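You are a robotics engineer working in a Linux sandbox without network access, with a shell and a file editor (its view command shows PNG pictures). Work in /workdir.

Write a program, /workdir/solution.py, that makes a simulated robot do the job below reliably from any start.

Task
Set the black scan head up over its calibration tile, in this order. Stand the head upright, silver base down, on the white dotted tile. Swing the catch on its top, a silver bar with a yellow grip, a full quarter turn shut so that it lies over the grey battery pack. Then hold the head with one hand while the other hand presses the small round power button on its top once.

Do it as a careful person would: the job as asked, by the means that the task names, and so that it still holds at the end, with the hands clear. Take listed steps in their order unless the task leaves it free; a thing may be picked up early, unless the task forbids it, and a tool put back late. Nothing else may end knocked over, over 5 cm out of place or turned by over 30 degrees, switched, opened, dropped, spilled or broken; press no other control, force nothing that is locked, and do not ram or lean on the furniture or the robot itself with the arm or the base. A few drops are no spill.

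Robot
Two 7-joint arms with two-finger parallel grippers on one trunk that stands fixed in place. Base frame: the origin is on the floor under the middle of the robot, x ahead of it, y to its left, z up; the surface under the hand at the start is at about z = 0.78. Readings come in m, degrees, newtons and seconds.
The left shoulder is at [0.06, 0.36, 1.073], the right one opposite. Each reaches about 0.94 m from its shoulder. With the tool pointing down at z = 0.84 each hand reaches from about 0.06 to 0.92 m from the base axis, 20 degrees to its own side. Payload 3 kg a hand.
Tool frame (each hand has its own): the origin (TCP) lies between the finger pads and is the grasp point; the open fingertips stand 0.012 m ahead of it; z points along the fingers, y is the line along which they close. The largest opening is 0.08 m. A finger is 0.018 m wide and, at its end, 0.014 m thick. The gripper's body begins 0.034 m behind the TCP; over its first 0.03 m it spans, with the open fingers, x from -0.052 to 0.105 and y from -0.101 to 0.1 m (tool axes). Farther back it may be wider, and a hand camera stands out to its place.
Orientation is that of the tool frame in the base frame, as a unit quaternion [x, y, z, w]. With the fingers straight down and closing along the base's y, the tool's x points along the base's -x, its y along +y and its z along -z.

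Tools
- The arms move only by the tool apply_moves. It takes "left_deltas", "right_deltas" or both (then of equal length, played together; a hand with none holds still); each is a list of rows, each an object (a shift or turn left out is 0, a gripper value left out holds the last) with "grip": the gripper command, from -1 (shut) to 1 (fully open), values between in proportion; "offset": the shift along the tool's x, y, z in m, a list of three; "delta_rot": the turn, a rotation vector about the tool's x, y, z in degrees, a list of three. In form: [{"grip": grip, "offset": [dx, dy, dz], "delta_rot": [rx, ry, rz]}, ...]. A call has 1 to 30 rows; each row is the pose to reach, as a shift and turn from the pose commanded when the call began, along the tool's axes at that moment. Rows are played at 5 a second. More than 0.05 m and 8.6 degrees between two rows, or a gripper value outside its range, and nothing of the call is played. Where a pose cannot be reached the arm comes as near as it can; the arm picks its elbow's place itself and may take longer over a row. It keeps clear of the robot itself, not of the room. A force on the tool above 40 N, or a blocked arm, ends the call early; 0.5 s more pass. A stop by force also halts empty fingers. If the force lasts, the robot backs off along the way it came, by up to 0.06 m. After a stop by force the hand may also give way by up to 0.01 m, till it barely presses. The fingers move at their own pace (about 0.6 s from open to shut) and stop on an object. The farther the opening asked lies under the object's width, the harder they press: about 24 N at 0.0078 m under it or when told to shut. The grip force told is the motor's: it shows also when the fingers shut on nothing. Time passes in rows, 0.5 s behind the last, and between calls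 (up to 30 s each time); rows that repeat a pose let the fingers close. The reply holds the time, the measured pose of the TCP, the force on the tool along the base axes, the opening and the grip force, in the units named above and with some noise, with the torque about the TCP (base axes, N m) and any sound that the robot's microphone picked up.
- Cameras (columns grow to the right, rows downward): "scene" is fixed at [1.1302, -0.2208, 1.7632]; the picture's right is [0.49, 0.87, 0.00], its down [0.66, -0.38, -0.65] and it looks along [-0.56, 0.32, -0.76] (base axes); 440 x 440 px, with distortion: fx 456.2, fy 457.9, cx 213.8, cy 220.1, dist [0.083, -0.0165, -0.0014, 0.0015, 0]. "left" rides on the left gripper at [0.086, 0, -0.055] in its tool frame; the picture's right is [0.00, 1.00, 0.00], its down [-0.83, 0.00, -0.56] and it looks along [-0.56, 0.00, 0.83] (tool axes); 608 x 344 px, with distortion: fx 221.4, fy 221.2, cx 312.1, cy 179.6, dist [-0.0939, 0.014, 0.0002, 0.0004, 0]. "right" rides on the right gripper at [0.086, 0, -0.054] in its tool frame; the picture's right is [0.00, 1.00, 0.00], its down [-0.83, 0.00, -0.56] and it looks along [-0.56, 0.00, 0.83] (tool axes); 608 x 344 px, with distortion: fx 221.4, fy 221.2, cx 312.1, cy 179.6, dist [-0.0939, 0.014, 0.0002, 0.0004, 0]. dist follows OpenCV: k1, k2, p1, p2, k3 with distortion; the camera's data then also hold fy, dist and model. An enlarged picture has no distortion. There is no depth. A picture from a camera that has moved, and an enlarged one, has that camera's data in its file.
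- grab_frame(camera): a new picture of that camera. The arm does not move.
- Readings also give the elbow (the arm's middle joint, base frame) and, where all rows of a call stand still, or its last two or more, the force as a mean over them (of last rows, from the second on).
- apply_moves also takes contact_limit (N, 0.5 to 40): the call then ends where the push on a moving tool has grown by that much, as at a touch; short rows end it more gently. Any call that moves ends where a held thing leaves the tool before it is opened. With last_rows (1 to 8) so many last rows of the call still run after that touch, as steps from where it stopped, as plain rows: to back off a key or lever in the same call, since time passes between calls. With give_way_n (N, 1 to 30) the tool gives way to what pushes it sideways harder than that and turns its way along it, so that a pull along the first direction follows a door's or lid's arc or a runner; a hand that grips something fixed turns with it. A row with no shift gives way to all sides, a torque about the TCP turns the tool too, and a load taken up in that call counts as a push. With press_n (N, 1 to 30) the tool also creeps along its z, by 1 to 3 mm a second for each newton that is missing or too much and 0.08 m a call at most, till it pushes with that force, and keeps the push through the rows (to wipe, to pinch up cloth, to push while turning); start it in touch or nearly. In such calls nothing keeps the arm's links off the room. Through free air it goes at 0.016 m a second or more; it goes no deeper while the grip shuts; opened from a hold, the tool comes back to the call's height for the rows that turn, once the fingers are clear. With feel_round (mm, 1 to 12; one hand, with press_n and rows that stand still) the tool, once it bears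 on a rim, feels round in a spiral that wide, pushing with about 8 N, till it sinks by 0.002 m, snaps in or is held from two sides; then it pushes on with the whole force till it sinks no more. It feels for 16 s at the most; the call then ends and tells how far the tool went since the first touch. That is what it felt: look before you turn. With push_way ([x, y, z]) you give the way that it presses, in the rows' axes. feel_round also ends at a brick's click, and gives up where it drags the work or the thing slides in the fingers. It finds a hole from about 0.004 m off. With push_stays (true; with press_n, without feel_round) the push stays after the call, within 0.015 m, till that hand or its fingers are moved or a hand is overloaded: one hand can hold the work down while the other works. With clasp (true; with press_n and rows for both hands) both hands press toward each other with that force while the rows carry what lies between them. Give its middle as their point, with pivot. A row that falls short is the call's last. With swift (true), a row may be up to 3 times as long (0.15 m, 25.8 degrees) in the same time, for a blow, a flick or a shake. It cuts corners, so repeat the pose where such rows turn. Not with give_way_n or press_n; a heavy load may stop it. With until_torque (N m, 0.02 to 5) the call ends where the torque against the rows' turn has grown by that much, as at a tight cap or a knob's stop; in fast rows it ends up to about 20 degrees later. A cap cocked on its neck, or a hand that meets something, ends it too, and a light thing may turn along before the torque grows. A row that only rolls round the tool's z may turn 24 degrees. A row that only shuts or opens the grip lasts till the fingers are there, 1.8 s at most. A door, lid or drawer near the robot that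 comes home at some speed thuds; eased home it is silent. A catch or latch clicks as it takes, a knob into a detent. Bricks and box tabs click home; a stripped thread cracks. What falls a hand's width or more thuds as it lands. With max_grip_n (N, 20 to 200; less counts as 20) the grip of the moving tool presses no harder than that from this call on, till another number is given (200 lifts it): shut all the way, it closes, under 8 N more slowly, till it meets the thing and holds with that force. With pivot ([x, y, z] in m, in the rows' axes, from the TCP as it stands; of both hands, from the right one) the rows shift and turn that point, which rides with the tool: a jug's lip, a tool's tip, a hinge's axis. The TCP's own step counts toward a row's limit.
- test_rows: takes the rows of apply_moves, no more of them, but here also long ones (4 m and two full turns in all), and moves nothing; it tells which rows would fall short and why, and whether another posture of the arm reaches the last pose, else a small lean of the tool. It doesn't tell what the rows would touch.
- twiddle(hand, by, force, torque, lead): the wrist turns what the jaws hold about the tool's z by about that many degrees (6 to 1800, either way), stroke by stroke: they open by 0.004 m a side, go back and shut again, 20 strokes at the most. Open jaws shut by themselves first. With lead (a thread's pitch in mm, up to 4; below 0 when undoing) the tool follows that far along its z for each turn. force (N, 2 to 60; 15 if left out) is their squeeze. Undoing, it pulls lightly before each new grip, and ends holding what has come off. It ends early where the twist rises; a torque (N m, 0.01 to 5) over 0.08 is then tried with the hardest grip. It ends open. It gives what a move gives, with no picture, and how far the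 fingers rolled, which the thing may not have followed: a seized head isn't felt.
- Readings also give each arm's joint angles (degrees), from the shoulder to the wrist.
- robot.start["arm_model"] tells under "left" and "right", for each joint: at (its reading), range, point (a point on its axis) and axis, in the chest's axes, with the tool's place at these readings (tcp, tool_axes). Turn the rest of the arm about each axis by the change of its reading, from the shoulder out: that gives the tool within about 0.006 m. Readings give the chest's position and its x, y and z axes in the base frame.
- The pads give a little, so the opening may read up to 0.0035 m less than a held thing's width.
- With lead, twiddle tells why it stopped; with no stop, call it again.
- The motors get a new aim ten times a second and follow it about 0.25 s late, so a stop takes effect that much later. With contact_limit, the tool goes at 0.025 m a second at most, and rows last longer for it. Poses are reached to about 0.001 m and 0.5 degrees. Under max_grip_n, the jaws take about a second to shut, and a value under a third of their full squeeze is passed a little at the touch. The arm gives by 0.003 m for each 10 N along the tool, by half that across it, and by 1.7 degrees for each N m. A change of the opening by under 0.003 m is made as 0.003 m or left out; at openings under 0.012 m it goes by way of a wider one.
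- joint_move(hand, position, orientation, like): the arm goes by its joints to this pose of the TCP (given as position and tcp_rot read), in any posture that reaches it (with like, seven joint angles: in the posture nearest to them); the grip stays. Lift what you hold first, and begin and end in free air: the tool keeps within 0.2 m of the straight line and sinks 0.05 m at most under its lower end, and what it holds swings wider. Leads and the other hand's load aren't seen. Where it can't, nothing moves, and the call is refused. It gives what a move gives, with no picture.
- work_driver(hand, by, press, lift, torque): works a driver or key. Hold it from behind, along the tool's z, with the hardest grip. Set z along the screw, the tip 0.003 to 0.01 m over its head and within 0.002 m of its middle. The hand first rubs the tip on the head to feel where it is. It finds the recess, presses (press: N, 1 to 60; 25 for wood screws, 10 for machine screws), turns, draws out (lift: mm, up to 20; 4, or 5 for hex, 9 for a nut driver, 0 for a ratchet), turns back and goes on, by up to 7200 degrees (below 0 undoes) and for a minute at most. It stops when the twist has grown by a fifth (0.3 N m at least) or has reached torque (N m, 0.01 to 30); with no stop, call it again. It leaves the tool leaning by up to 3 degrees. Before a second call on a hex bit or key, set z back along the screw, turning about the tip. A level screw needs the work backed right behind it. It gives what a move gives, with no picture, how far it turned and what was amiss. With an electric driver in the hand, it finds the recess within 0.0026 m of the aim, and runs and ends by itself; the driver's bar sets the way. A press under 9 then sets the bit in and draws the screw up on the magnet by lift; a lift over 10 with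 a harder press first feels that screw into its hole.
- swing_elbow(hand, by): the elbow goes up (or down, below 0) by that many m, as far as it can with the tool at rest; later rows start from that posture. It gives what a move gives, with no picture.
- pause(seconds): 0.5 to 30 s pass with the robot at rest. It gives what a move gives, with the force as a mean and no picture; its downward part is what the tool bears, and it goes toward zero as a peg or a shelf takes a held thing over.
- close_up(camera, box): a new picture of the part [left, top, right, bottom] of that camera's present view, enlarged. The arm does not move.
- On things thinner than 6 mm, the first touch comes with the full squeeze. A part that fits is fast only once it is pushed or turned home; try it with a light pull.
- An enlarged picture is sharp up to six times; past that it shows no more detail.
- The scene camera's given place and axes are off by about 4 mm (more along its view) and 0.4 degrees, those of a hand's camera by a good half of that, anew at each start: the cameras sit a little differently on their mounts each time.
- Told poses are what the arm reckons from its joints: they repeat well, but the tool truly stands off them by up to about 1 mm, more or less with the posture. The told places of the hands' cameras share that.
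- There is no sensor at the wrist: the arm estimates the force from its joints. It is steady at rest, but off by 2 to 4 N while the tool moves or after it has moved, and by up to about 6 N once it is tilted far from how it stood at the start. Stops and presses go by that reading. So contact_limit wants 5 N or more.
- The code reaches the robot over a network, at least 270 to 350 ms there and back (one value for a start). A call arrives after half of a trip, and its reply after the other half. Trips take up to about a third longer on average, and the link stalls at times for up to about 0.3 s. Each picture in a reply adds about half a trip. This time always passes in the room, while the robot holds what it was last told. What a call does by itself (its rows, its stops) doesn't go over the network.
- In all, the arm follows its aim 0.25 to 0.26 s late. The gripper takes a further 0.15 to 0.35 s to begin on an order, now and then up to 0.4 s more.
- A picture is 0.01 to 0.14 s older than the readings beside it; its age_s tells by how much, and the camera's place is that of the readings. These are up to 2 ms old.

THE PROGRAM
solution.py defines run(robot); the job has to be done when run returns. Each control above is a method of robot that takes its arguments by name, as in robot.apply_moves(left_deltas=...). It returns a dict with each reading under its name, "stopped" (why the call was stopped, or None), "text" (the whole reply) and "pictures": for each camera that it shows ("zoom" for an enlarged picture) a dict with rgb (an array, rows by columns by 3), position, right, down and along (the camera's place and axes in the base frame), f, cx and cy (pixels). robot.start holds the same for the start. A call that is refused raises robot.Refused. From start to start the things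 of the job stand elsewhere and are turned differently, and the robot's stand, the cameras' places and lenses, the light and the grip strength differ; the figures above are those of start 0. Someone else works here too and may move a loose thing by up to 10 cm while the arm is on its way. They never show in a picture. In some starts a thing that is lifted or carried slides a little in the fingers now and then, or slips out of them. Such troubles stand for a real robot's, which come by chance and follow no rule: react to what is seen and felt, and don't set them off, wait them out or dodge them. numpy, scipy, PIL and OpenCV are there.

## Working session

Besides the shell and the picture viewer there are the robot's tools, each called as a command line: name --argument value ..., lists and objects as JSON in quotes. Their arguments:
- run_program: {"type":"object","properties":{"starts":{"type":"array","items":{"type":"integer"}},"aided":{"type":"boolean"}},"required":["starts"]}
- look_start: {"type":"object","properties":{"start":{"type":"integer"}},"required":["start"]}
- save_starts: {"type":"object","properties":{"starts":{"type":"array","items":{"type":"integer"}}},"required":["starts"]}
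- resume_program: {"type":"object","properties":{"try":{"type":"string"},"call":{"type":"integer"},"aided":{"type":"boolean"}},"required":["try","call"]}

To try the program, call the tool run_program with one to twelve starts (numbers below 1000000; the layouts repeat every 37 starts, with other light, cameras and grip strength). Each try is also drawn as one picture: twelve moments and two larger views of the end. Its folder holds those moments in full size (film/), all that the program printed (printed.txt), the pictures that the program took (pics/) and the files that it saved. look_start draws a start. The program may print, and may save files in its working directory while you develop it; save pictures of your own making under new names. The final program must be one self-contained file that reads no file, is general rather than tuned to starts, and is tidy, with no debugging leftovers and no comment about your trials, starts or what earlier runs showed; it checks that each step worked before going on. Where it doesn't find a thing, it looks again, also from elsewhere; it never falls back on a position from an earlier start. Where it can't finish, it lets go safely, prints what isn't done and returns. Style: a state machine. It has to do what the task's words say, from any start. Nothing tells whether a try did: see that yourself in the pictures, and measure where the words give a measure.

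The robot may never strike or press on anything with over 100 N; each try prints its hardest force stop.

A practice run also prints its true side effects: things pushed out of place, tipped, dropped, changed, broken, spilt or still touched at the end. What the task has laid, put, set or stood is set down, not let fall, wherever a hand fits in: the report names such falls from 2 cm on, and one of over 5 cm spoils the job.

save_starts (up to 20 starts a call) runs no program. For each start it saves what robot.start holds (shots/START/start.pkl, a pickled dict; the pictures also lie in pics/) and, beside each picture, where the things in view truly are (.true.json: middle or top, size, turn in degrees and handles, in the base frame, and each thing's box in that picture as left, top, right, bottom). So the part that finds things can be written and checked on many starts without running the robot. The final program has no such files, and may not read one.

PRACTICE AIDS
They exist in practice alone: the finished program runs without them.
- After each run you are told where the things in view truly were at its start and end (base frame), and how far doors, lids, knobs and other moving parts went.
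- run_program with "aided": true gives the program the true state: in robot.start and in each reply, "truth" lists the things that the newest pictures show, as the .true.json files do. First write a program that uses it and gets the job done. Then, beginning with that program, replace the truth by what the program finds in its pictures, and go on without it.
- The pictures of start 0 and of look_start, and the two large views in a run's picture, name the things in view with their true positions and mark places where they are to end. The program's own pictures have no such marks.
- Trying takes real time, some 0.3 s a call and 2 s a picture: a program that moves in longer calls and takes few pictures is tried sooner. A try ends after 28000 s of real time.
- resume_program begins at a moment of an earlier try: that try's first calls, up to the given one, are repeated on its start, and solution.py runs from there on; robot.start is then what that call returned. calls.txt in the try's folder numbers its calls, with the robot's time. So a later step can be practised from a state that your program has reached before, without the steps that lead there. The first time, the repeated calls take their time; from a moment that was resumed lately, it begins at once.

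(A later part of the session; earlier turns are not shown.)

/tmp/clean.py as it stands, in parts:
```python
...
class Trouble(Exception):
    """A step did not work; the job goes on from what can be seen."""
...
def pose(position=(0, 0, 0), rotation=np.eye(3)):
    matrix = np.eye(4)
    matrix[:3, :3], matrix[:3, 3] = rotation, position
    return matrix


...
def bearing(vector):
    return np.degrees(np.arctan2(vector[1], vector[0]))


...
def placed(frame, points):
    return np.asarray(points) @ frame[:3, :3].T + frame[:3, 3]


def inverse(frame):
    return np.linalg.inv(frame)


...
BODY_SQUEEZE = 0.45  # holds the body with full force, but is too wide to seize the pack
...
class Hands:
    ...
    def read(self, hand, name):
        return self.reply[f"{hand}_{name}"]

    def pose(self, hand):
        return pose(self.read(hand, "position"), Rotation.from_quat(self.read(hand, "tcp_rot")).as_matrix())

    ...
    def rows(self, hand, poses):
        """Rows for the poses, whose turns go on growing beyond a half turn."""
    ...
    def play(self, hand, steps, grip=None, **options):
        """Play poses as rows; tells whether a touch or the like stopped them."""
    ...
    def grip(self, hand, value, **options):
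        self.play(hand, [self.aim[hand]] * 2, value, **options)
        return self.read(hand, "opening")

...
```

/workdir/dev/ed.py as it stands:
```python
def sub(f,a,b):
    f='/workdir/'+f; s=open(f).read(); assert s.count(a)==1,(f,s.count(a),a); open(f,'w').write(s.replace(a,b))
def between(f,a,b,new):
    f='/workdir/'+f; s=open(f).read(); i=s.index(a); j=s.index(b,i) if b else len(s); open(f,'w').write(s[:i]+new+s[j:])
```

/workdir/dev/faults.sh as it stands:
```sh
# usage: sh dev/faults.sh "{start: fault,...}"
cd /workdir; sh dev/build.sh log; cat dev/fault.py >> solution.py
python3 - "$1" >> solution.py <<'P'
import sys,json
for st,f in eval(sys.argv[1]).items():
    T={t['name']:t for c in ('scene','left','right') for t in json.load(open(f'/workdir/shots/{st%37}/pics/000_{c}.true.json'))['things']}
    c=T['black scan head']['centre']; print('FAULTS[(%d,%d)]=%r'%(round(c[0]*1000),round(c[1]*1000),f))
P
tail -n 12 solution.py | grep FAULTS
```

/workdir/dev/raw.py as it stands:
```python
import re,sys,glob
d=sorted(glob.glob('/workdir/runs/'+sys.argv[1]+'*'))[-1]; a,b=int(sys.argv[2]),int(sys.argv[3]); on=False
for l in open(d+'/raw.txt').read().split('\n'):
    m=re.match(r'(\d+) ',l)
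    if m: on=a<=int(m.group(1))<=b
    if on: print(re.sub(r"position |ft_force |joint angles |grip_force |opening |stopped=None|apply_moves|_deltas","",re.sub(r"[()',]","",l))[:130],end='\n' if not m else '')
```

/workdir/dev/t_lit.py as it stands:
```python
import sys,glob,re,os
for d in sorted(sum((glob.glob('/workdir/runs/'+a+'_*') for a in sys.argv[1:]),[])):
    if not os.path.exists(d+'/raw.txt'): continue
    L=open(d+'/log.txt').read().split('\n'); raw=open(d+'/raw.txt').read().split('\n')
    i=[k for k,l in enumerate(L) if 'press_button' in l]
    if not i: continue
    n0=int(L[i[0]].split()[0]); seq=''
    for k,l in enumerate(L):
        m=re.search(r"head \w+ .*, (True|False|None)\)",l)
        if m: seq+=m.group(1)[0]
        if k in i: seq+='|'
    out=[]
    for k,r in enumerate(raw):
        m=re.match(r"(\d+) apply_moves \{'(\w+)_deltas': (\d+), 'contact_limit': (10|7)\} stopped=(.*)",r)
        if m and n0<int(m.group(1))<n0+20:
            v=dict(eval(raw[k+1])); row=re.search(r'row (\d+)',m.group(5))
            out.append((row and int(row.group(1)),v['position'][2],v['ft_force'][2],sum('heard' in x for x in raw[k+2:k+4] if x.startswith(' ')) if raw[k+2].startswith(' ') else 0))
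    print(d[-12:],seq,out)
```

```bash
cd /workdir; python3 dev/t_lit.py 054 | cut -c1-90; for s in 311 313 318 319; do for n in $(grep TROUBLE runs/054_start$s/log.txt | cut -d' ' -f1); do echo "== $s"; python3 dev/raw.py 054_start$s $((n-5)) $((n+4)) | grep -v joint_move | sed 's/stopped=stopped in//; s/; the comm.*    \[\[/ [[/; s/the readings are from after.*    \[\[/ [[/; s/\[[-0-9. ]*\]\]$//' | cut -c1-130; grep -A8 "^$n   TROUBLE" runs/054_start$s/log.txt | grep "head " | tail -1 | cut -c1-100; done; done
```

```text
054_start308 TTTTTTTTT|TNFF [(16, 0.9533, 3.6, 1)]
054_start309 TTTTTTTTT|TNF [(16, 0.9536, 2.2, 1)]
054_start310 TTTTTT|TTF [(16, 0.9538, 2.5, 1)]
054_start311 TTTTTTTTTTTT|TTF [(16, 0.953, 3.3, 1)]
054_start312 TTTTTT|TNFF [(16, 0.9521, 4.6, 1)]
054_start313 TTTTTTTTT|TNF [(16, 0.9527, 0.2, 1)]
054_start314 TTNTTTTTT|TNF [(16, 0.9535, 1.0, 1)]
054_start315 TTTTTT|TNF [(16, 0.9529, 0.6, 1)]
054_start316 TTNTTTTTT|TTFF [(16, 0.9529, 3.1, 1)]
054_start317 TTTTTT|TNFF [(16, 0.9534, 4.2, 1)]
054_start318 NTNTTTTTTTTT|TTF [(16, 0.9524, -0.3, 1)]
054_start319 TTNTTTTTTTTT|TTFF [(16, 0.9532, -1.3, 1)]
== 311
11  {right: 1}     [[0.7222 -0.0945 0.9479] [0.5 -2.0 0.8] 0.0799 0.0 
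12  {right: 2 contact_limit: 8}     [[0.7309 -0.1153 0.9086] [0.4 0.1 0.3] 0.0799 0.0 
13  {right: 2}     [[0.7309 -0.1149 0.9088] [3.2 0.2 -0.5] 0.0739 25.9 
14  {right: 3}     [[0.7313 -0.1149 0.936] [-0.5 -0.6 -16.7] 0.0739 26.2 
16  {right: 18}  row 18 right hand: the held thing left the tool [[0.6208 -0.1159 0.9437] [2.1 -0.8 -2.5] 0.0571 4.7 
18  {right: 2}     [[0.6207 -0.1159 0.9437] [1.4 -0.3 -0.5] 0.0799 0.0 
19  {right: 1 contact_limit: 7}     [[0.6309 -0.0867 0.9429] [0.5 -2.1 1.3] 0.0799 0.0 
20  {right: 2 contact_limit: 7}     [[0.6329 -0.0566 1.0034] [1.3 -1.1 1.1] 0.0799 0.1 
30   head left ('d0.91', array([ 0.612, -0.112,  0.78 ]), 'tilt 0', 74.0, True) False
== 311
52  {left: 3}     [[0.6087 -0.0767 0.9524] [-0.8 0.4 -0.1] 0.0799 0.1 
54  {left: 1}     [[0.6085 -0.0791 0.9481] [-0.1 2.1 -0.1] 0.0799 0.1 
55  {left: 2 contact_limit: 8}     [[0.6115 -0.101 0.9087] [-1.4 2.1 0.9] 0.0799 0.0 
56  {left: 2}     [[0.6117 -0.1008 0.9092] [1.4 2.8 1.0] 0.0739 25.7 
57  {left: 3}     [[0.6134 -0.1013 0.9375] [3.2 2.0 -0.1] 0.0614 9.2 
59  {left: 2}     [[0.6118 -0.1013 0.9371] [1.1 -0.3 -1.3] 0.0799 0.1 
60  {left: 1 contact_limit: 7}     [[0.6159 -0.0706 0.937] [0.0 -2.5 -1.5] 0.0799 0.1 
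61  {left: 2 contact_limit: 7}     [[0.612 -0.0407 0.997] [0.3 -0.4 -2.4] 0.0799 0.0 
76   head left ('d0.26', array([ 0.61 , -0.105,  0.78 ]), 'tilt 0', 90.0, True) False
== 313
45  {left: 1}     [[0.5112 0.1088 0.9489] [0.6 0.0 0.6] 0.0799 0.0 
46  {left: 2 contact_limit: 8}     [[0.4903 0.0986 0.9095] [1.5 -1.2 -2.0] 0.0799 0.0 
47  {left: 2}     [[0.4908 0.0986 0.9099] [1.8 -1.0 -1.6] 0.074 32.1 
48  {left: 3}     [[0.4907 0.0986 0.9366] [0.2 0.6 -19.2] 0.074 31.7 
50  {left: 14}  row 14 left hand: the held thing left the tool [[0.5874 0.0843 0.9377] [0.0 0.6 -0.2] 0.0556 0.1 
52  {left: 2}     [[0.5873 0.0843 0.9376] [-0.1 0.5 -0.3] 0.0799 0.0 
53  {left: 1 contact_limit: 7}     [[0.6123 0.1008 0.9378] [-1.7 -1.6 0.6] 0.0799 0.5 
    heard: click
54  {left: 2 contact_limit: 7}     [[0.6329 0.1233 0.9982] [0.9 -1.5 -0.5] 0.0799 0.0 
70   head left ('d0.27', array([0.574, 0.082, 0.78 ]), 'tilt 0', 88.0, True) False
== 318
24  {right: 3}     [[0.6154 -0.1808 0.9525] [0.7 -2.3 -0.3] 0.0799 0.0 
26  {right: 1}     [[0.6152 -0.1789 0.9487] [-1.2 -1.7 -0.4] 0.0799 0.1 
27  {right: 2 contact_limit: 8}     [[0.611 -0.1567 0.91] [0.8 -3.7 -0.2] 0.0799 0.1 
28  {right: 2}     [[0.6108 -0.157 0.9102] [-1.6 -3.0 0.8] 0.074 39.7 
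29  {right: 3}     [[0.6105 -0.1569 0.9386] [-2.4 -1.7 -1.3] 0.0621 15.7 
31  {right: 2}     [[0.6106 -0.1572 0.9375] [-2.1 -1.3 -1.5] 0.0799 0.0 
32  {right: 1 contact_limit: 7}     [[0.6075 -0.1876 0.9375] [0.7 -2.6 -1.1] 0.0799 0.0 
33  {right: 2 contact_limit: 7}     [[0.6127 -0.2176 0.9974] [0.3 -0.6 -1.0] 0.0799 0.1 
48   head right ('d0.27', array([ 0.615, -0.153,  0.78 ]), 'tilt 0', 90.0, True) False
== 319
44  {right: 1}     [[0.5428 -0.1468 0.9492] [0.1 0.1 0.3] 0.08 0.0 
45  {right: 2 contact_limit: 8}     [[0.5206 -0.1444 0.9101] [0.3 0.5 -0.1] 0.08 0.1 
46  {right: 2}     [[0.5207 -0.1447 0.9101] [1.2 -0.2 0.7] 0.074 33.5 
47  {right: 3}     [[0.52 -0.1447 0.9372] [0.2 0.2 -19.0] 0.074 32.7 
49  {right: 10}  row 8 right hand: the held thing left the tool [[0.5468 -0.1312 0.9391] [0.3 0.6 -0.5] 0.058 0.1 
51  {right: 2}     [[0.5467 -0.1312 0.9391] [0.6 -0.6 -1.8] 0.08 0.0 
52  {right: 1 contact_limit: 7}     [[0.5775 -0.1342 0.9387] [-0.5 -0.2 -0.9] 0.08 0.1 
53  {right: 2 contact_limit: 7}     [[0.6074 -0.1293 0.999] [1.1 -0.2 -0.9] 0.08 0.1 
69   head right ('d0.27', array([ 0.533, -0.136,  0.78 ]), 'tilt 0', 90.0, True) False
```

```bash
cd /workdir; python3 - <<'EOF'
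exec(open('dev/ed.py').read())
between('dev/fault.py',"        go=s.hands.go","    def survey",'''        play=s.hands.play
        def play2(hand,steps,grip=None,**k):
            if s.fault[0]=='drop' and not s.fired and s.carrier:
                for i,p in enumerate(steps):
                    if abs((inverse(s.tile)@p@inverse(s.grip))[:2,3]).max()<s.fault[1]+.008:
                        s.fired=True; D=inverse(p@inverse(s.grip))@s.tile; print('drop; tile bearing in head frame',round(bearing(D[:3,3])))
                        if i>3 and play(hand,steps[:i-3]): return True
                        part=(steps+steps[-1:]*4)[max(i-3,0):i+4]; rows=s.hands.rows(hand,part)
                        for r,g in zip(rows[-4:],(1,1,BODY_SQUEEZE,BODY_SQUEEZE)): r['grip']=g
                        s.hands.reply=s.robot.apply_moves(**{hand+'_deltas':rows}); s.hands.aim[hand]=s.hands.pose(hand)
                        s.hands.grip(hand,BODY_SQUEEZE); s.robot.grab_frame(camera=hand); s.robot.grab_frame(camera='scene'); h=s.robot.T['black scan head']
                        print('after',s.hands.read(hand,'opening'),s.hands.read(hand,'grip_force'),'tilt',h['tilt'],(placed(inverse(s.tile),h['centre'])*1e3).round())
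                        raise Trouble('injected drop')
            return play(hand,steps,grip,**k)
        s.hands.play=play2
''')
EOF
sh dev/faults.sh "{1:('drop',.052),7:('drop',.056),8:('drop',.06),9:('drop',.066),10:('drop',.054),11:('drop',.06),19:('drop',.072),35:('drop',.058)}" | wc -l; grep -n "LEANING" -B1 -A3 src/b_vision.py | head -60
```

```text
9
250-CLOSE = 0.45
251:LEANING = 6
252-FLAT = np.array([0.02, 0.02, 1e-5, 1e-5, 1e-5, 0.2])
253-UPRIGHT = np.array([0.02, 0.02, 0.005, 1e-5, 1e-5, 0.2])
254-SHIFTED = np.array([0.01, 0.01, 0.01, 1e-5, 1e-5, 1e-5])
--
308-    """The pose of a head that stands at one of the heights or leans, with its share as above."""
309:    guess = level(*guess[:3, 3], yaw_of(guess)) if tilt_of(guess) < LEANING else guess
310-    upright = best_of(sharpest(view, stood_at(view, guess, z) @ SHIFTS, angle) for z in heights)
311-    if view.distance(upright) < CLOSE:
312-        leaning = best_of(sharpest(view, stood_at(view, upright, upright[2, 3] + rise) @ LEANS, angle)
--
314-        leaning, share = fit_head(view, sharpest(view, leaning @ SHIFTS, angle)[1], angle, FREE)
315:        if tilt_of(leaning) >= LEANING and share > 0.7:
316-            return leaning, share
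317-    head, share = fit_head(view, level(*upright[:3, 3], yaw_of(upright)), angle, UPRIGHT)
318-    return at_height(head, upright[2, 3]), share
```

run_program --starts '[1,7,8,9,10,11,19,35]' --aided true

```text
start 1: the program ran to its end; ended at 173 s after 100 calls; force stops 0; side effects: none; picture: runs/055_start1/film.png
truly, at the start (base frame, m): black scan head middle [0.595, -0.052, 0.868], turned 142.0 degrees; calibration tile middle [0.684, 0.228, 0.788], turned 78.0 degrees; pack catch lever middle [0.601, -0.042, 0.964], turned to 90.0 degrees (shut 0.0, open 90.0); scan head power button middle [0.545, -0.038, 0.923], slid to -0.0 (shut 0.0, open 0.002); battery pack middle [0.625, -0.076, 0.939], turned 142.0 degrees; wire brush middle [0.576, -0.371, 0.8], turned 139.0 degrees; marker pen middle [0.672, -0.318, 0.789], turned 147.0 degrees
truly, at the end (base frame, m): black scan head middle [0.681, 0.226, 0.884], turned -101.0 degrees; calibration tile middle [0.684, 0.229, 0.788], turned 78.0 degrees; pack catch lever middle [0.683, 0.236, 0.98], turned to 0.0 degrees (shut 0.0, open 90.0); scan head power button middle [0.691, 0.174, 0.939], slid to -0.0 (shut 0.0, open 0.002); battery pack middle [0.688, 0.263, 0.955], turned -101.0 degrees
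truly, parts that move: pack catch lever turns from 0 (shut) to 90 (open) degrees: 90 at the start, -0 to 90 on the way, 0 at the end; scan head power button slides from 0 (shut) to 2 (open) mm: -0 at the start, -0 to 1.5 on the way, -0 at the end
FAULT ('drop', 0.052)
drop; tile bearing in head frame -165
after 0.0749 44.0 tilt 0 [-48.   7. 105.]
carry_head: injected drop
Done: the head stands on the tile
Done: the catch is shut
Done: the power button was pressed
Done: the tile is in its place

start 7: the program ran to its end; ended at 162 s after 101 calls; force stops 0; side effects: none; picture: runs/055_start7/film.png
truly, at the start (base frame, m): black scan head middle [0.47, -0.096, 0.868], turned -75.0 degrees; calibration tile middle [0.666, 0.122, 0.788], turned -21.0 degrees; pack catch lever middle [0.458, -0.1, 0.964], turned to 90.0 degrees (shut 0.0, open 90.0); scan head power button middle [0.501, -0.137, 0.923], slid to -0.0 (shut 0.0, open 0.002); battery pack middle [0.46, -0.059, 0.939], turned -75.0 degrees
truly, at the end (base frame, m): black scan head middle [0.666, 0.123, 0.884], turned -82.0 degrees; calibration tile middle [0.666, 0.122, 0.788], turned -21.0 degrees; pack catch lever middle [0.664, 0.133, 0.98], turned to 0.0 degrees (shut 0.0, open 90.0); scan head power button middle [0.692, 0.078, 0.939], slid to -0.0 (shut 0.0, open 0.002); battery pack middle [0.661, 0.16, 0.955], turned -82.0 degrees
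truly, parts that move: pack catch lever turns from 0 (shut) to 90 (open) degrees: 90 at the start, -0 to 90 on the way, 0 at the end; scan head power button slides from 0 (shut) to 2 (open) mm: -0 at the start, -0 to 1.5 on the way, -0 at the end
FAULT ('drop', 0.056)
drop; tile bearing in head frame 126
after 0.074 42.3 tilt 0 [-15. -45. 104.]
carry_head: injected drop
Done: the head stands on the tile
Done: the catch is shut
Done: the power button was pressed
Done: the tile is in its place

start 8: the program ran to its end; ended at 464 s after 369 calls; force stops 0; side effects: none; picture: runs/055_start8/film.png
truly, at the start (base frame, m): black scan head middle [0.641, 0.103, 0.868], turned 19.0 degrees; calibration tile middle [0.771, 0.268, 0.788], turned 28.0 degrees; pack catch lever middle [0.646, 0.092, 0.964], turned to 90.0 degrees (shut 0.0, open 90.0); scan head power button middle [0.68, 0.137, 0.923], slid to -0.0 (shut 0.0, open 0.002); battery pack middle [0.605, 0.09, 0.939], turned 19.0 degrees
truly, at the end (base frame, m): black scan head middle [0.768, 0.276, 0.884], turned 75.0 degrees; calibration tile middle [0.772, 0.268, 0.788], turned 28.0 degrees; pack catch lever middle [0.765, 0.265, 0.98], turned to 0.0 degrees (shut 0.0, open 90.0); scan head power button middle [0.763, 0.328, 0.939], slid to -0.0 (shut 0.0, open 0.002); battery pack middle [0.758, 0.239, 0.955], turned 75.0 degrees
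truly, parts that move: pack catch lever turns from 0 (shut) to 90 (open) degrees: 90 at the start, -0 to 90 on the way, 0 at the end; scan head power button slides from 0 (shut) to 2 (open) mm: -0 at the start, -0 to 1.5 on the way, -0 at the end
FAULT ('drop', 0.06)
drop; tile bearing in head frame -3
after 0.0742 25.9 tilt 1 [-65. -34. 104.]
carry_head: injected drop
carry_head: the head is not to be seen where it should be
carry_head: the head is not to be seen where it should be
carry_head: the head is not to be seen where it should be
slide_head: the head stands elsewhere than it was thought to
Done: the head stands on the tile
Done: the catch is shut
Done: the power button was pressed
Done: the tile is in its place

start 9: the program ran to its end; ended at 274 s after 214 calls; force stops 0; side effects: none; picture: runs/055_start9/film.png
truly, at the start (base frame, m): black scan head middle [0.506, -0.021, 0.868], turned 40.0 degrees; calibration tile middle [0.728, 0.129, 0.788], turned -101.0 degrees; pack catch lever middle [0.515, -0.03, 0.964], turned to 90.0 degrees (shut 0.0, open 90.0); scan head power button middle [0.531, 0.024, 0.923], slid to -0.0 (shut 0.0, open 0.002); battery pack middle [0.476, -0.046, 0.939], turned 40.0 degrees
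truly, at the end (base frame, m): black scan head middle [0.728, 0.132, 0.884], turned 65.0 degrees; calibration tile middle [0.729, 0.13, 0.788], turned -101.0 degrees; pack catch lever middle [0.724, 0.123, 0.98], turned to 0.0 degrees (shut 0.0, open 90.0); scan head power button middle [0.731, 0.184, 0.939], slid to -0.0 (shut 0.0, open 0.002); battery pack middle [0.712, 0.098, 0.955], turned 65.0 degrees
truly, parts that move: pack catch lever turns from 0 (shut) to 90 (open) degrees: 90 at the start, -0 to 90 on the way, 0 at the end; scan head power button slides from 0 (shut) to 2 (open) mm: -0 at the start, -0 to 1.5 on the way, -0 at the end
FAULT ('drop', 0.066)
drop; tile bearing in head frame -41
after 0.0743 33.9 tilt 13 [ 93. -58.  97.]
carry_head: injected drop
carry_head: the head is not to be seen where it should be
carry_head: the head is not to be seen where it should be
carry_head: the head is not to be seen where it should be
carry_head: the head is not to be seen where it should be
carry_head: the head stands elsewhere than it was thought to
Done: the head stands on the tile
Done: the catch is shut
Done: the power button was pressed
Done: the tile is in its place

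start 10: the program ran to its end; ended at 111 s after 115 calls; force stops 0; side effects: scan head tipped; picture: runs/055_start10/film.png
truly, at the start (base frame, m): black scan head middle [0.604, -0.008, 0.868], turned 62.0 degrees; calibration tile middle [0.682, 0.199, 0.788], turned -56.0 degrees; pack catch lever middle [0.616, -0.013, 0.964], turned to 90.0 degrees (shut 0.0, open 90.0); scan head power button middle [0.61, 0.044, 0.923], slid to -0.0 (shut 0.0, open 0.002); battery pack middle [0.586, -0.042, 0.939], turned 62.0 degrees
truly, at the end (base frame, m): black scan head middle [0.552, 0.017, 0.859], turned -135.0 degrees; calibration tile middle [0.682, 0.199, 0.788], turned -56.0 degrees; pack catch lever middle [0.493, -0.06, 0.855], turned to 89.3 degrees (shut 0.0, open 90.0); scan head power button middle [0.498, -0.01, 0.905], slid to -0.0 (shut 0.0, open 0.002)
truly, parts that move: pack catch lever turns from 0 (shut) to 90 (open) degrees: 90 at the start, 89.3 to 90 on the way, 89.3 at the end; scan head power button slides from 0 (shut) to 2 (open) mm: -0 at the start, -0 to -0 on the way, -0 at the end
FAULT ('drop', 0.054)
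drop; tile bearing in head frame -6
after 0.0742 22.0 tilt 1 [ 43. -58. 104.]
carry_head: injected drop
Not found: the head, standing upright
NOT done: the head stands on the tile
NOT done: the catch is shut
NOT done: the power button was pressed
Done: the tile is in its place

start 11: the program ran to its end; ended at 201 s after 127 calls; force stops 0; side effects: none; picture: runs/055_start11/film.png
truly, at the start (base frame, m): black scan head middle [0.691, -0.137, 0.868], turned -111.0 degrees; calibration tile middle [0.739, 0.141, 0.788], turned -18.0 degrees; pack catch lever middle [0.679, -0.134, 0.964], turned to 90.0 degrees (shut 0.0, open 90.0); scan head power button middle [0.692, -0.189, 0.923], slid to -0.0 (shut 0.0, open 0.002); battery pack middle [0.705, -0.101, 0.939], turned -111.0 degrees; near clamp arm middle [0.976, -0.569, 1.13], turned to -0.3 degrees (shut 0.0, open 55.0)
truly, at the end (base frame, m): black scan head middle [0.733, 0.136, 0.884], turned -93.0 degrees; calibration tile middle [0.739, 0.141, 0.788], turned -17.0 degrees; pack catch lever middle [0.733, 0.147, 0.98], turned to -0.0 degrees (shut 0.0, open 90.0); scan head power button middle [0.75, 0.087, 0.939], slid to -0.0 (shut 0.0, open 0.002); battery pack middle [0.735, 0.174, 0.955], turned -93.0 degrees
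truly, parts that move: pack catch lever turns from 0 (shut) to 90 (open) degrees: 90 at the start, -0 to 90 on the way, -0 at the end; scan head power button slides from 0 (shut) to 2 (open) mm: -0 at the start, -0 to 1.5 on the way, -0 at the end; near clamp arm turns from 0 (shut) to 55 (open) degrees: -0.3 at the start, -0.3 to -0.3 on the way, -0.3 at the end
FAULT ('drop', 0.06)
drop; tile bearing in head frame 176
after 0.0739 37.9 tilt 2 [  8. -57. 106.]
carry_head: injected drop
carry_head: the head stands elsewhere than it was thought to
Done: the head stands on the tile
Done: the catch is shut
Done: the power button was pressed
Done: the tile is in its place

start 19: the program ran to its end; ended at 251 s after 186 calls; force stops 0; side effects: none; picture: runs/055_start19/film.png
truly, at the start (base frame, m): black scan head middle [0.525, -0.025, 0.868], turned 19.0 degrees; calibration tile middle [0.728, 0.064, 0.788], turned -122.0 degrees; pack catch lever middle [0.53, -0.036, 0.964], turned to 90.0 degrees (shut 0.0, open 90.0); scan head power button middle [0.564, 0.01, 0.923], slid to -0.0 (shut 0.0, open 0.002); battery pack middle [0.489, -0.037, 0.939], turned 19.0 degrees
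truly, at the end (base frame, m): black scan head middle [0.729, 0.062, 0.884], turned 106.0 degrees; calibration tile middle [0.73, 0.065, 0.788], turned -122.0 degrees; pack catch lever middle [0.732, 0.052, 0.98], turned to 0.0 degrees (shut 0.0, open 90.0); scan head power button middle [0.698, 0.104, 0.939], slid to -0.0 (shut 0.0, open 0.002); battery pack middle [0.74, 0.026, 0.955], turned 106.0 degrees; marker pen middle [0.707, -0.283, 0.789], turned 147.0 degrees; wire brush middle [0.612, -0.336, 0.8], turned 139.0 degrees
truly, parts that move: pack catch lever turns from 0 (shut) to 90 (open) degrees: 90 at the start, -0 to 90 on the way, 0 at the end; scan head power button slides from 0 (shut) to 2 (open) mm: -0 at the start, -0 to 1.5 on the way, -0 at the end
FAULT ('drop', 0.072)
drop; tile bearing in head frame -38
after 0.0747 29.5 tilt 11 [ 96. -39.  96.]
carry_head: injected drop
carry_head: the head is not to be seen where it should be
carry_head: the head is not to be seen where it should be
carry_head: the head is not to be seen where it should be
carry_head: the head stands elsewhere than it was thought to
Done: the head stands on the tile
Done: the catch is shut
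Done: the power button was pressed
Done: the tile is in its place

start 35: the program ran to its end; ended at 164 s after 102 calls; force stops 0; side effects: none; picture: runs/055_start35/film.png
truly, at the start (base frame, m): black scan head middle [0.464, -0.069, 0.868], turned -55.0 degrees; calibration tile middle [0.646, -0.014, 0.788], turned -98.0 degrees; pack catch lever middle [0.455, -0.077, 0.964], turned to 90.0 degrees (shut 0.0, open 90.0); scan head power button middle [0.507, -0.097, 0.923], slid to -0.0 (shut 0.0, open 0.002); battery pack middle [0.442, -0.037, 0.939], turned -55.0 degrees
truly, at the end (base frame, m): black scan head middle [0.647, -0.015, 0.884], turned -83.0 degrees; calibration tile middle [0.647, -0.014, 0.788], turned -98.0 degrees; pack catch lever middle [0.645, -0.004, 0.98], turned to 0.0 degrees (shut 0.0, open 90.0); scan head power button middle [0.672, -0.061, 0.939], slid to -0.0 (shut 0.0, open 0.002); battery pack middle [0.642, 0.023, 0.955], turned -83.0 degrees
truly, parts that move: pack catch lever turns from 0 (shut) to 90 (open) degrees: 90 at the start, -0 to 90 on the way, 0 at the end; scan head power button slides from 0 (shut) to 2 (open) mm: -0 at the start, -0 to 1.5 on the way, -0 at the end
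FAULT ('drop', 0.058)
drop; tile bearing in head frame 88
after 0.0741 42.8 tilt 0 [ 18. -46. 104.]
carry_head: injected drop
Done: the head stands on the tile
Done: the catch is shut
Done: the power button was pressed
Done: the tile is in its place
```

```bash
cd /workdir; ls; ls src dev; wc -l src/*; cat dev/build.sh
```

```text
dev
pics
runs
shots
solution.py
src
start0
dev:
base.py
build.sh
cat.py
ed.py
ex1.py
ex10.py
ex11.py
ex2.py
ex20.py
ex21.py
ex22.py
ex23.py
ex24.py
ex25.py
ex26.py
ex27.py
ex28.py
ex29.py
ex3.py
ex30.py
ex31.py
ex32.py
ex33.py
ex4.py
ex5.py
ex6.py
ex7.py
ex8.py
ex9.py
fault.py
faults.sh
force_turn.py
hist.py
l0.png
lib.py
log.py
mc_lib.py
moves.py
ortho.py
plans.sh
raw.py
s0.png
s1.png
s2.png
sheet.py
sum.py
summ.py
t_251.py
t_bench.py
t_bench2.py
t_close.py
t_coarse.py
t_diag.py
t_dist.py
t_drags.py
t_fine.py
t_fing.py
t_fk.py
t_force.py
t_hang.py
t_heads.py
t_ik.py
t_lit.py
t_mc.py
t_mn.py
t_over.py
t_plan.py
t_res.py
t_speck.py
t_tile.py
t_why.py
v.png
v1.png
v1.py
v2.py
v3.py

src:
a_base.py
b_vision.py
b_z_bench.py
c_arm.py
d_plan.py
e_hands.py
e_z_eyes.py
f_job.py
  147 src/a_base.py
  373 src/b_vision.py
   45 src/b_z_bench.py
  193 src/c_arm.py
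  367 src/d_plan.py
   85 src/e_hands.py
   61 src/e_z_eyes.py
  430 src/f_job.py
 1701 total
cd /workdir; LC_ALL=C; cat $(ls src/*.py | sort) > /tmp/clean.py
if [ "$1" = log ]; then cat /tmp/clean.py dev/log.py > solution.py; else cp /tmp/clean.py solution.py; fi
python3 -c "import ast;ast.parse(open('/workdir/solution.py').read())"; wc -l solution.py
```

```bash
cd /workdir; cat src/f_job.py
```

```text
# ---------------------------------------------------------------- the job

class Job:
    """The state machine. Each state does one step, looks at the result and returns the next state."""
    MAX_STATES, MAX_TROUBLES = 120, 16

    def __init__(self, robot):
        self.robot, self.hands = robot, Hands(robot)
        self.eyes = Eyes(robot, self.hands)
        self.arms = {hand: Arm(hand, robot.start) for hand in HANDS}
        self.planner = self.plan = self.way = self.carrier = self.grip = None
        self.head = self.tile = self.home = self.first_home = None
        self.angle, self.tile_distance = 90.0, np.inf
        self.head_known = self.tile_known = self.home_fixed = False
        self.lit = self.lit_before_press = None
        self.latched = self.pressed = False

    def run(self):
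        state, troubles = self.survey, 0
        for _ in range(self.MAX_STATES):
            try:
                self.way = None
                state = state()
            except (Trouble, self.robot.Refused) as trouble:
                print(f"{state.__name__}: {trouble}")
                troubles += 1
                slipped = self.carrier and not self.hands.holds_body(self.carrier)
                if self.way and not slipped:
                    self.planner.failures.append(self.way)
                state = self.recover if troubles < self.MAX_TROUBLES else None
            if state is None:
                break
        self.leave()

    # ------------------------------------------------------------ what is known

    def on_tile(self):
        return self.head[2, 3] > BENCH_Z + TILE_HEIGHT / 2 and tilt_of(self.head) < LEANING

    def stands_well(self):
        return self.on_tile() and apart(self.head, self.tile) < 0.015

    def note_head(self, seen):
        """Take a sighting of the head in. Its catch counts as shut only once it has been turned home."""
        self.head, self.head_known = seen.pose, True
        if seen.distance < CLOSE and self.tile is not None and self.on_tile():
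            self.tile_known = apart(self.head, self.tile) < TILE_HALF
        self.latched = self.latched and seen.angle < NEARLY_SHUT
        self.angle = 0.0 if self.latched else max(seen.angle, 2.0)
        self.lit = self.lit if seen.lit is None else seen.lit
        if self.lit_before_press is not None and self.lit != self.lit_before_press:
            self.pressed = True

    def note_tile(self, seen):
        """Take a sighting of the tile in, unless a nearer one still holds. Tells whether it has moved."""
        shifted = self.tile_known and apart(seen.pose, self.tile) > 0.008 + 0.012 * (seen.distance + self.tile_distance)
        if shifted or not self.tile_known or seen.distance < self.tile_distance:
            self.tile, self.tile_distance, self.tile_known = seen.pose, seen.distance, True
            self.home = self.home if self.home_fixed else self.tile
            self.first_home = self.tile if self.first_home is None else self.first_home
        return shifted

    def sight_head(self, hand):
        """Look at the head from close by; it must be about where it was thought to be."""
        thought = self.head
        seen = self.eyes.head(hand, self.eyes.view(hand), (thought[:3, 3], 0.15), thought, self.angle)
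        if seen is None:
            self.head_known = False
            raise Trouble("the head is not to be seen where it should be")
        self.note_head(seen)
        change = inverse(thought) @ self.head
        if np.hypot(*change[:2, 3]) > 0.025 or abs(change[2, 3]) > 0.01 or abs(yaw_of(change)) > 8:
            raise Trouble("the head stands elsewhere than it was thought to")

    def tile_has_moved(self, cameras):
        """Look for the tile with one camera after the other; None if none sees it."""
        for camera in cameras:
            seen = self.eyes.tile(camera, self.eyes.view(camera), (self.tile[:3, 3], 0.15), self.tile)
            if seen:
                return self.note_tile(seen)
        return None

    def sight_tile(self, hand):
        """Look at the tile from close by; it must be about where it was thought to be."""
        shifted = self.tile_has_moved([hand])
        self.tile_known = shifted is not None
        if shifted is not False:
            self.plan = None
            raise Trouble("the tile lies elsewhere than it was thought to")

    # ------------------------------------------------------------ parts of steps

    def make_room(self, way):
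        """Swing the other hand to where it is clear of the way and watches the tile."""
        other = other_than(way.hand)
        parking = self.planner.park(other, self.tile, way)
        if parking and abs(parking.poses[0] - self.hands.aim[other]).max() > 0.1:
            self.hands.swing(other, parking.poses[0], parking.posture)

    def rest(self, hand):
        """Swing the hand high up to its own side, unless it is still at work."""
        if self.hands.is_aloft(hand):
            way = self.arms[hand].rest()
            self.hands.swing(hand, way.poses[0], way.posture)

    def begin(self, way):
        """Bring the hand to the start of its way, and have the robot test the rest."""
        if self.hands.is_aloft(other_than(way.hand)):
            self.make_room(way)
        self.way = way
        self.hands.swing(way.hand, way.poses[0], way.posture)
        self.hands.test(way.hand, way.poses[1:])
        return way.hand

    def take_hold(self, hand, look, grip):
        """Come to the head, looking twice on the way, and shut the fingers on its body."""
        self.hands.go(hand, [look], grip=1)
        self.sight_head(hand)
        self.hands.go(hand, [backed(self.head @ grip, 0.05)], 0.12)
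        self.sight_head(hand)
        self.head_known = False
        self.hands.go(hand, [backed(self.head @ grip, 0.045)], 0.05)
        self.hands.edge_up(hand, self.head @ grip)
        self.hands.grip(hand, BODY_SQUEEZE)
        self.check_hold(hand)

    def check_hold(self, hand):
        if not self.hands.holds_body(hand):
            raise Trouble("the head is not in the fingers")

    def regard_grip(self, hand):
        """See how the carried head hangs in the fingers. Gives the hand's pose in the frame of the righted head."""
        self.check_hold(hand)
        now = self.hands.pose(hand)
        head = held_head(self.eyes.view(hand), now @ inverse(self.grip), self.angle)
        if head is not None:
            self.grip = inverse(head) @ now
        return inverse(righted(now @ inverse(self.grip))) @ now

    def convey(self, hand, heads):
        """Carry the head through the poses as it hangs; to right it in the air would make it slide."""
        hanging = self.regard_grip(hand)
        if self.grip[2, 3] > HIGHEST_GRIP:
            raise Trouble("the head is sliding out of the fingers")
        self.hands.go(hand, [head @ hanging for head in heads[1:]], CARRY_SPEED)

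    def near_tile(self, hand, heads):
        """Carry the head through the poses to short of the tile, and back out of its way if it has been moved."""
        self.convey(hand, heads)
        shifted = self.tile_has_moved([hand, other_than(hand), "scene"])
        if shifted is None:
            self.rest(other_than(hand))
            shifted = self.tile_has_moved(["scene", other_than(hand)])
        if shifted:
            self.plan, back, hanging = None, heads[::-1], self.regard_grip(hand)
            while len(back) > 1 and apart(back[-2], self.tile) > 0.14:
                back.pop()
            self.hands.go(hand, [head @ hanging for head in back], CARRY_SPEED)
            raise Trouble("the tile has been moved")

    def lower(self, hand):
        """Go down until the carried head's weight is borne from below."""
        hands = self.hands
        hands.feel(hand, [at_height(hands.aim[hand], BENCH_Z + CARRY_GRIP[2, 3] - 0.006)], 0.02, contact_limit=10)
        hands.feel(hand, [raised(hands.aim[hand], -0.002)], 0.02)

    def set_down(self, hand):
        """Lower the carried head, right it on the edge that lands first, and open the fingers."""
        self.lower(hand)
        self.regard_grip(hand)
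        head = self.hands.aim[hand] @ inverse(self.grip)
        if tilt_of(head) > 2.5:
            self.hands.feel(hand, [righted(head) @ self.grip], 0.03)
            self.lower(hand)
        self.hands.grip(hand, 1)

    def draw_out(self, hand, aside=0.0):
        """Draw the carrier's open fingers out from under the catch, and rise if nothing hangs on them."""
        hands = self.hands
        axes = level(yaw=yaw_of(hands.aim[hand] @ inverse(CARRY_GRIP)))
        for _ in range(3):
            hands.feel(hand, [moved(hands.aim[hand], placed(axes, [0.03, -aside, 0]))], contact_limit=7)
            low = hands.aim[hand]
            if not hands.feel(hand, [moved(low, placed(axes, [0.03, 0, 0.06]))], contact_limit=7):
                self.carrier = None
                return
            hands.feel(hand, [low], 0.05)
        raise Trouble(f"the {hand} hand is caught on the head")

    def let_go(self, hand):
        """Put down what the hand holds, and take the hand up and away."""
        hands = self.hands
        if hands.aim[hand][2, 3] < ABOVE_HEAD - 0.02:
            if hand == self.carrier and hands.holds_body(hand):
                self.set_down(hand)
                self.draw_out(hand)
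            elif hand == self.carrier:
                hands.grip(hand, 1)
                self.draw_out(hand, 0.008)
            else:
                if hands.read(hand, "opening") > 0.003:
                    hands.grip(hand, 1)
                back = -hands.aim[hand][:3, 2] * [1, 1, 0]
                back *= 0.06 / max(np.linalg.norm(back), 0.5)
                hands.feel(hand, [moved(hands.aim[hand], back + [0, 0, 0.035])], 0.08)
            hands.feel(hand, [over(hands.aim[hand])], 0.08)
        self.carrier = None
        if not hands.is_aloft(hand):
            hands.feel(hand, [self.arms[hand].aloft(hands.aim[hand])], grip=1)

    def vantages(self):
        """Pictures from where the cameras are, then from more and more places over the bench."""
        unmoved = self.robot.start if self.hands.reply is self.robot.start else None
        yield [(camera, self.eyes.view(camera, unmoved)) for camera in (*HANDS, "scene")]
        for reach, outward in ((0.36, -20), (0.55, -15), (0.4, 20), (0.25, -45)):
            for hand, arm in self.arms.items():
                heading = outward * np.sign(arm.shoulder[1])
                frame = tool(arm.shoulder + reach * unit(heading) + [0, 0, 0.2], heading, 95, False)
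                way = arm.way([frame], [], BOLD)
                if way:
                    self.hands.swing(hand, frame, way.posture)
            yield [(camera, self.eyes.view(camera)) for camera in (*HANDS, "scene")]

    # ------------------------------------------------------------ states

    def survey(self):
        """Find the tile and the head. The tile cannot be seen while the head stands on it."""
        all_views, tile_seen = [], False
        for views in self.vantages():
            all_views += views
            for camera, view in views:
                if not (tile_seen and camera == "scene"):
                    seen = self.eyes.tile(camera, view, WORK_AREA, None)
                    tile_seen = tile_seen or bool(seen)
                    if seen:
                        self.note_tile(seen)
            heights = (BENCH_Z,) if tile_seen else (BENCH_Z, BENCH_Z + TILE_HEIGHT)
            for camera, view in views:
                if not self.head_known:
                    seen = self.eyes.head(camera, view, WORK_AREA, self.head, self.angle, heights)
                    if seen:
                        self.note_head(seen)
            if self.head_known and self.tile is not None and (tile_seen or apart(self.head, self.tile) < 0.15):
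                self.planner = self.planner or Planner(self.arms, Bench(all_views, self.head, self.tile))
                return self.decide if self.tile_known else self.uncover_tile
        print("Not found:", "the tile" if self.head_known else "the head, standing upright")
        return None

    def decide(self):
        """Choose the next step from how things stand."""
        planner = self.planner
        if not (planner and self.head_known and self.tile_known):
            self.plan = self.plan if self.tile_known else None
            return self.survey
        if self.stands_well():
            if self.latched and self.pressed:
                return self.push_tile if apart(self.tile, self.home) > LEEWAY + 0.005 else None
            if planner.will_do(self.tile, self.home, self.head, self.angle):
                return self.press_button if self.latched else self.shut_catch
            self.plan = None
        homes = [self.home, self.first_home] if apart(self.home, self.first_home) > 0.025 else [self.home]
        self.plan = (self.plan and planner.keep_to(self.plan, self.head, self.tile, self.home, self.angle)
                     or planner.choose(self.head, self.tile, homes, self.angle))
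        if self.plan is None:
            print("The arms cannot reach the head and the tile as the job needs.")
            return None
        if self.plan.home is not self.home:
            self.home, self.home_fixed = self.plan.home, True
        steps = {"carry": self.carry_head, "slide": self.slide_head, "drag": self.drag_tile}
        return steps[self.plan.way.choice["step"]]

    def uncover_tile(self):
        """Take the head well away when the tile is hidden and its place is in doubt."""
        self.plan = self.planner.aside(self.head, self.tile)
        return self.plan and self.carry_head

    def carry_head(self):
        """Lift the head a little, and stand it on the tile or at a stop on the bench."""
        way, hands = self.plan.way, self.hands
        hand, goal = self.begin(way), way.choice["goal"]
        on_tile = goal[2, 3] > BENCH_Z + TILE_HEIGHT / 2
        place = inverse(self.tile) @ goal
        self.take_hold(hand, way.poses[1], CARRY_GRIP)
        self.carrier, self.grip = hand, CARRY_GRIP
        start, end = at_height(level(*self.head[:3, 3], yaw_of(self.head)), CARRY_Z), at_height(goal, CARRY_Z)
        turn = way.choice["turn"] + wrap(yaw_of(end) - yaw_of(start) - way.choice["turn"])
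        hands.go(hand, [raised(hands.aim[hand], CARRY_Z - self.head[2, 3])], 0.05)
        if on_tile and not self.on_tile():
            share = max(1 - 0.19 / max(apart(start, end), MM), 0)
            short = level(*(start[:3, 3] * (1 - share) + end[:3, 3] * share), yaw_of(start) + turn * share)
            self.near_tile(hand, glide(start, short, turn * share))
            start, end, turn = short, at_height(self.tile @ place, CARRY_Z), turn * (1 - share)
        self.convey(hand, glide(start, end, turn))
        hands.go(hand, [end @ self.regard_grip(hand)], CARRY_SPEED)
        self.head = at_height(end, goal[2, 3])
        self.tile_known &= not on_tile
        self.set_down(hand)
        self.draw_out(hand)
        hands.go(hand, [backed(self.head @ CARRY_GRIP, 0.12)], 0.1)
        return self.review(way)

    def slide_head(self):
        """Draw the head over the bench by its pack end, when its button end is out of reach."""
        way, hands = self.plan.way, self.hands
        hand, goal, grip = self.begin(way), way.choice["goal"], way.choice["grip"]
        self.take_hold(hand, way.poses[1], grip)
        hands.go(hand, [frame @ grip for frame in glide(self.head, goal)[1:]], 0.05)
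        hands.grip(hand, 1)
        self.head = goal
        hands.go(hand, way.poses[-3:-1], 0.1)
        return self.review(way)

    def drag_tile(self):
        """Draw the bare tile closer under the fingertips."""
        way, hands = self.plan.way, self.hands
        hand, goal, touch = self.begin(way), way.choice["goal"], way.choice["touch"]
        hands.go(hand, [way.poses[1]], grip=1)
        self.sight_tile(hand)
        hands.go(hand, [raised(self.tile @ touch, 0.06)], 0.12)
        self.sight_tile(hand)
        hands.go(hand, [raised(self.tile @ touch, 0.02)], 0.05, grip=way.choice["spread"])
        self.tile_known = False
        if not hands.feel(hand, [raised(self.tile @ touch, -0.008)], 0.02, contact_limit=7):
            raise Trouble("the fingers did not meet the tile")
        self.home_fixed = True
        down = {"press_n": 15, "push_way": (-hands.aim[hand][2, :3]).tolist()}
        hands.play(hand, [hands.aim[hand]] * 4, **down)
        for frame in glide(self.tile, goal)[1:]:
            hands.go(hand, [at_height(frame @ touch, hands.aim[hand][2, 3])], 0.05, **down)
            if hands.aim[hand][2, 3] < (frame @ touch)[2, 3] - TILE_HEIGHT / 2:
                raise Trouble("the fingers slid off the tile")
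        self.tile = goal
        hands.go(hand, [raised(hands.aim[hand], 0.025)], 0.05)
        hands.go(hand, [way.poses[-2]], grip=1)
        if self.tile_has_moved([hand]) is None:
            raise Trouble("the tile is not to be seen after it was drawn")
        hands.go(hand, [way.poses[-1]])
        return self.decide

    def shut_catch(self):
        """Take the yellow grip between the fingers and turn it about the catch's pivot."""
        way, hands = self.planner.catch(self.head, self.angle, BOLD), self.hands
        hand = self.begin(way)
        hands.go(hand, [way.poses[1]], grip=-0.2)
        self.sight_head(hand)
        _, *turning, away = catch_poses(self.head, self.angle, way.choice["grip"])
        self.head_known = False
        hands.go(hand, [backed(turning[0], 0.03)], 0.12)
        hands.edge_up(hand, turning[0])
        if not 0.004 < hands.grip(hand, -1) < 0.014:
            raise Trouble("the catch's grip is not in the fingers")
        clicks = hands.clicks
        hands.go(hand, turning[1:], 0.06)
        hands.grip(hand, -0.2)
        self.latched = hands.clicks > clicks or self.angle < NEARLY_SHUT
        hands.go(hand, [away], 0.1)
        return self.review(way)

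    def press_button(self):
        """Hold the head by its pack end, and press the button with the other hand's fingertips."""
        _, hold, press = self.planner.press(self.head, BOLD)
        hands, holder = self.hands, self.begin(hold)
        self.take_hold(holder, hold.poses[1], hold.choice["grip"])
        if self.latched and self.stands_well() and not self.pressed:
            presser = self.begin(press)
            wait, hover, pressed = press_poses(self.head, press.choice["press"])
            hands.go(presser, [wait], grip=-1)
            hands.go(presser, [hover], 0.08)
            self.check_hold(holder)
            self.lit_before_press, clicks = self.lit, hands.clicks
            for push in (10, 7):
                if not self.pressed:
                    hands.feel(presser, [pressed], 0.0075, contact_limit=push)
                    self.pressed = hands.clicks > clicks
            hands.go(presser, [hover, wait, press.poses[-1]], 0.12)
            hands.grip(presser, 1)
            self.make_room(hold)
        hands.grip(holder, 1)
        hands.go(holder, hold_poses(self.head, hold.choice["grip"])[1::-1], 0.1)
        return self.review(hold)

    def push_tile(self):
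        """Push the tile back to where it lay, with the head on it."""
        way, hands = self.planner.push(self.tile, self.home, self.head, BOLD), self.hands
        if way is None:
            return None
        hand = self.begin(way)
        hands.go(hand, way.poses[1:3], 0.12, grip=0.5)
        hands.edge_up(hand, way.poses[3])
        riding, self.head_known = inverse(self.head) @ self.tile, False
        hands.go(hand, way.poses[4:8], 0.04)
        shove = way.choice["goal"] @ inverse(way.choice["side"])
        self.tile, self.head = shove @ self.tile, shove @ self.head
        hands.go(hand, way.poses[8:], 0.12)
        if self.survey() is None:
            return None
        if self.on_tile():
            self.tile, self.tile_known = self.head @ riding, True
        return self.decide

    def review(self, way):
        """See what a step has done to the head, and rise."""
        self.sight_head(way.hand)
        self.hands.go(way.hand, way.poses[-1:], grip=1)
        return self.decide

    def recover(self):
        """Get the hands clear after trouble, and go on from what is known or can be seen."""
        for hand in sorted((hand for hand in HANDS if not self.hands.is_aloft(hand)), key=self.hands.holds_body):
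            self.rest(other_than(hand))
            self.let_go(hand)
        return self.decide

    def leave(self):
        """Let go of everything and tell what is not done."""
        try:
            self.recover()
        except (Trouble, self.robot.Refused) as trouble:
            print(f"The hands may not be clear: {trouble}")
        stands = self.head_known and self.tile is not None and self.stands_well()
        in_place = self.tile is None or (apart(self.tile, self.home) < 0.05
                                         and abs(wrap(yaw_of(self.tile) - yaw_of(self.home))) < 30)
        for done, what in ((stands, "the head stands on the tile"), (self.latched, "the catch is shut"),
                           (self.pressed, "the power button was pressed"), (in_place, "the tile is in its place")):
            print("Done:" if done else "NOT done:", what)


def run(robot):
    Job(robot).run()
```

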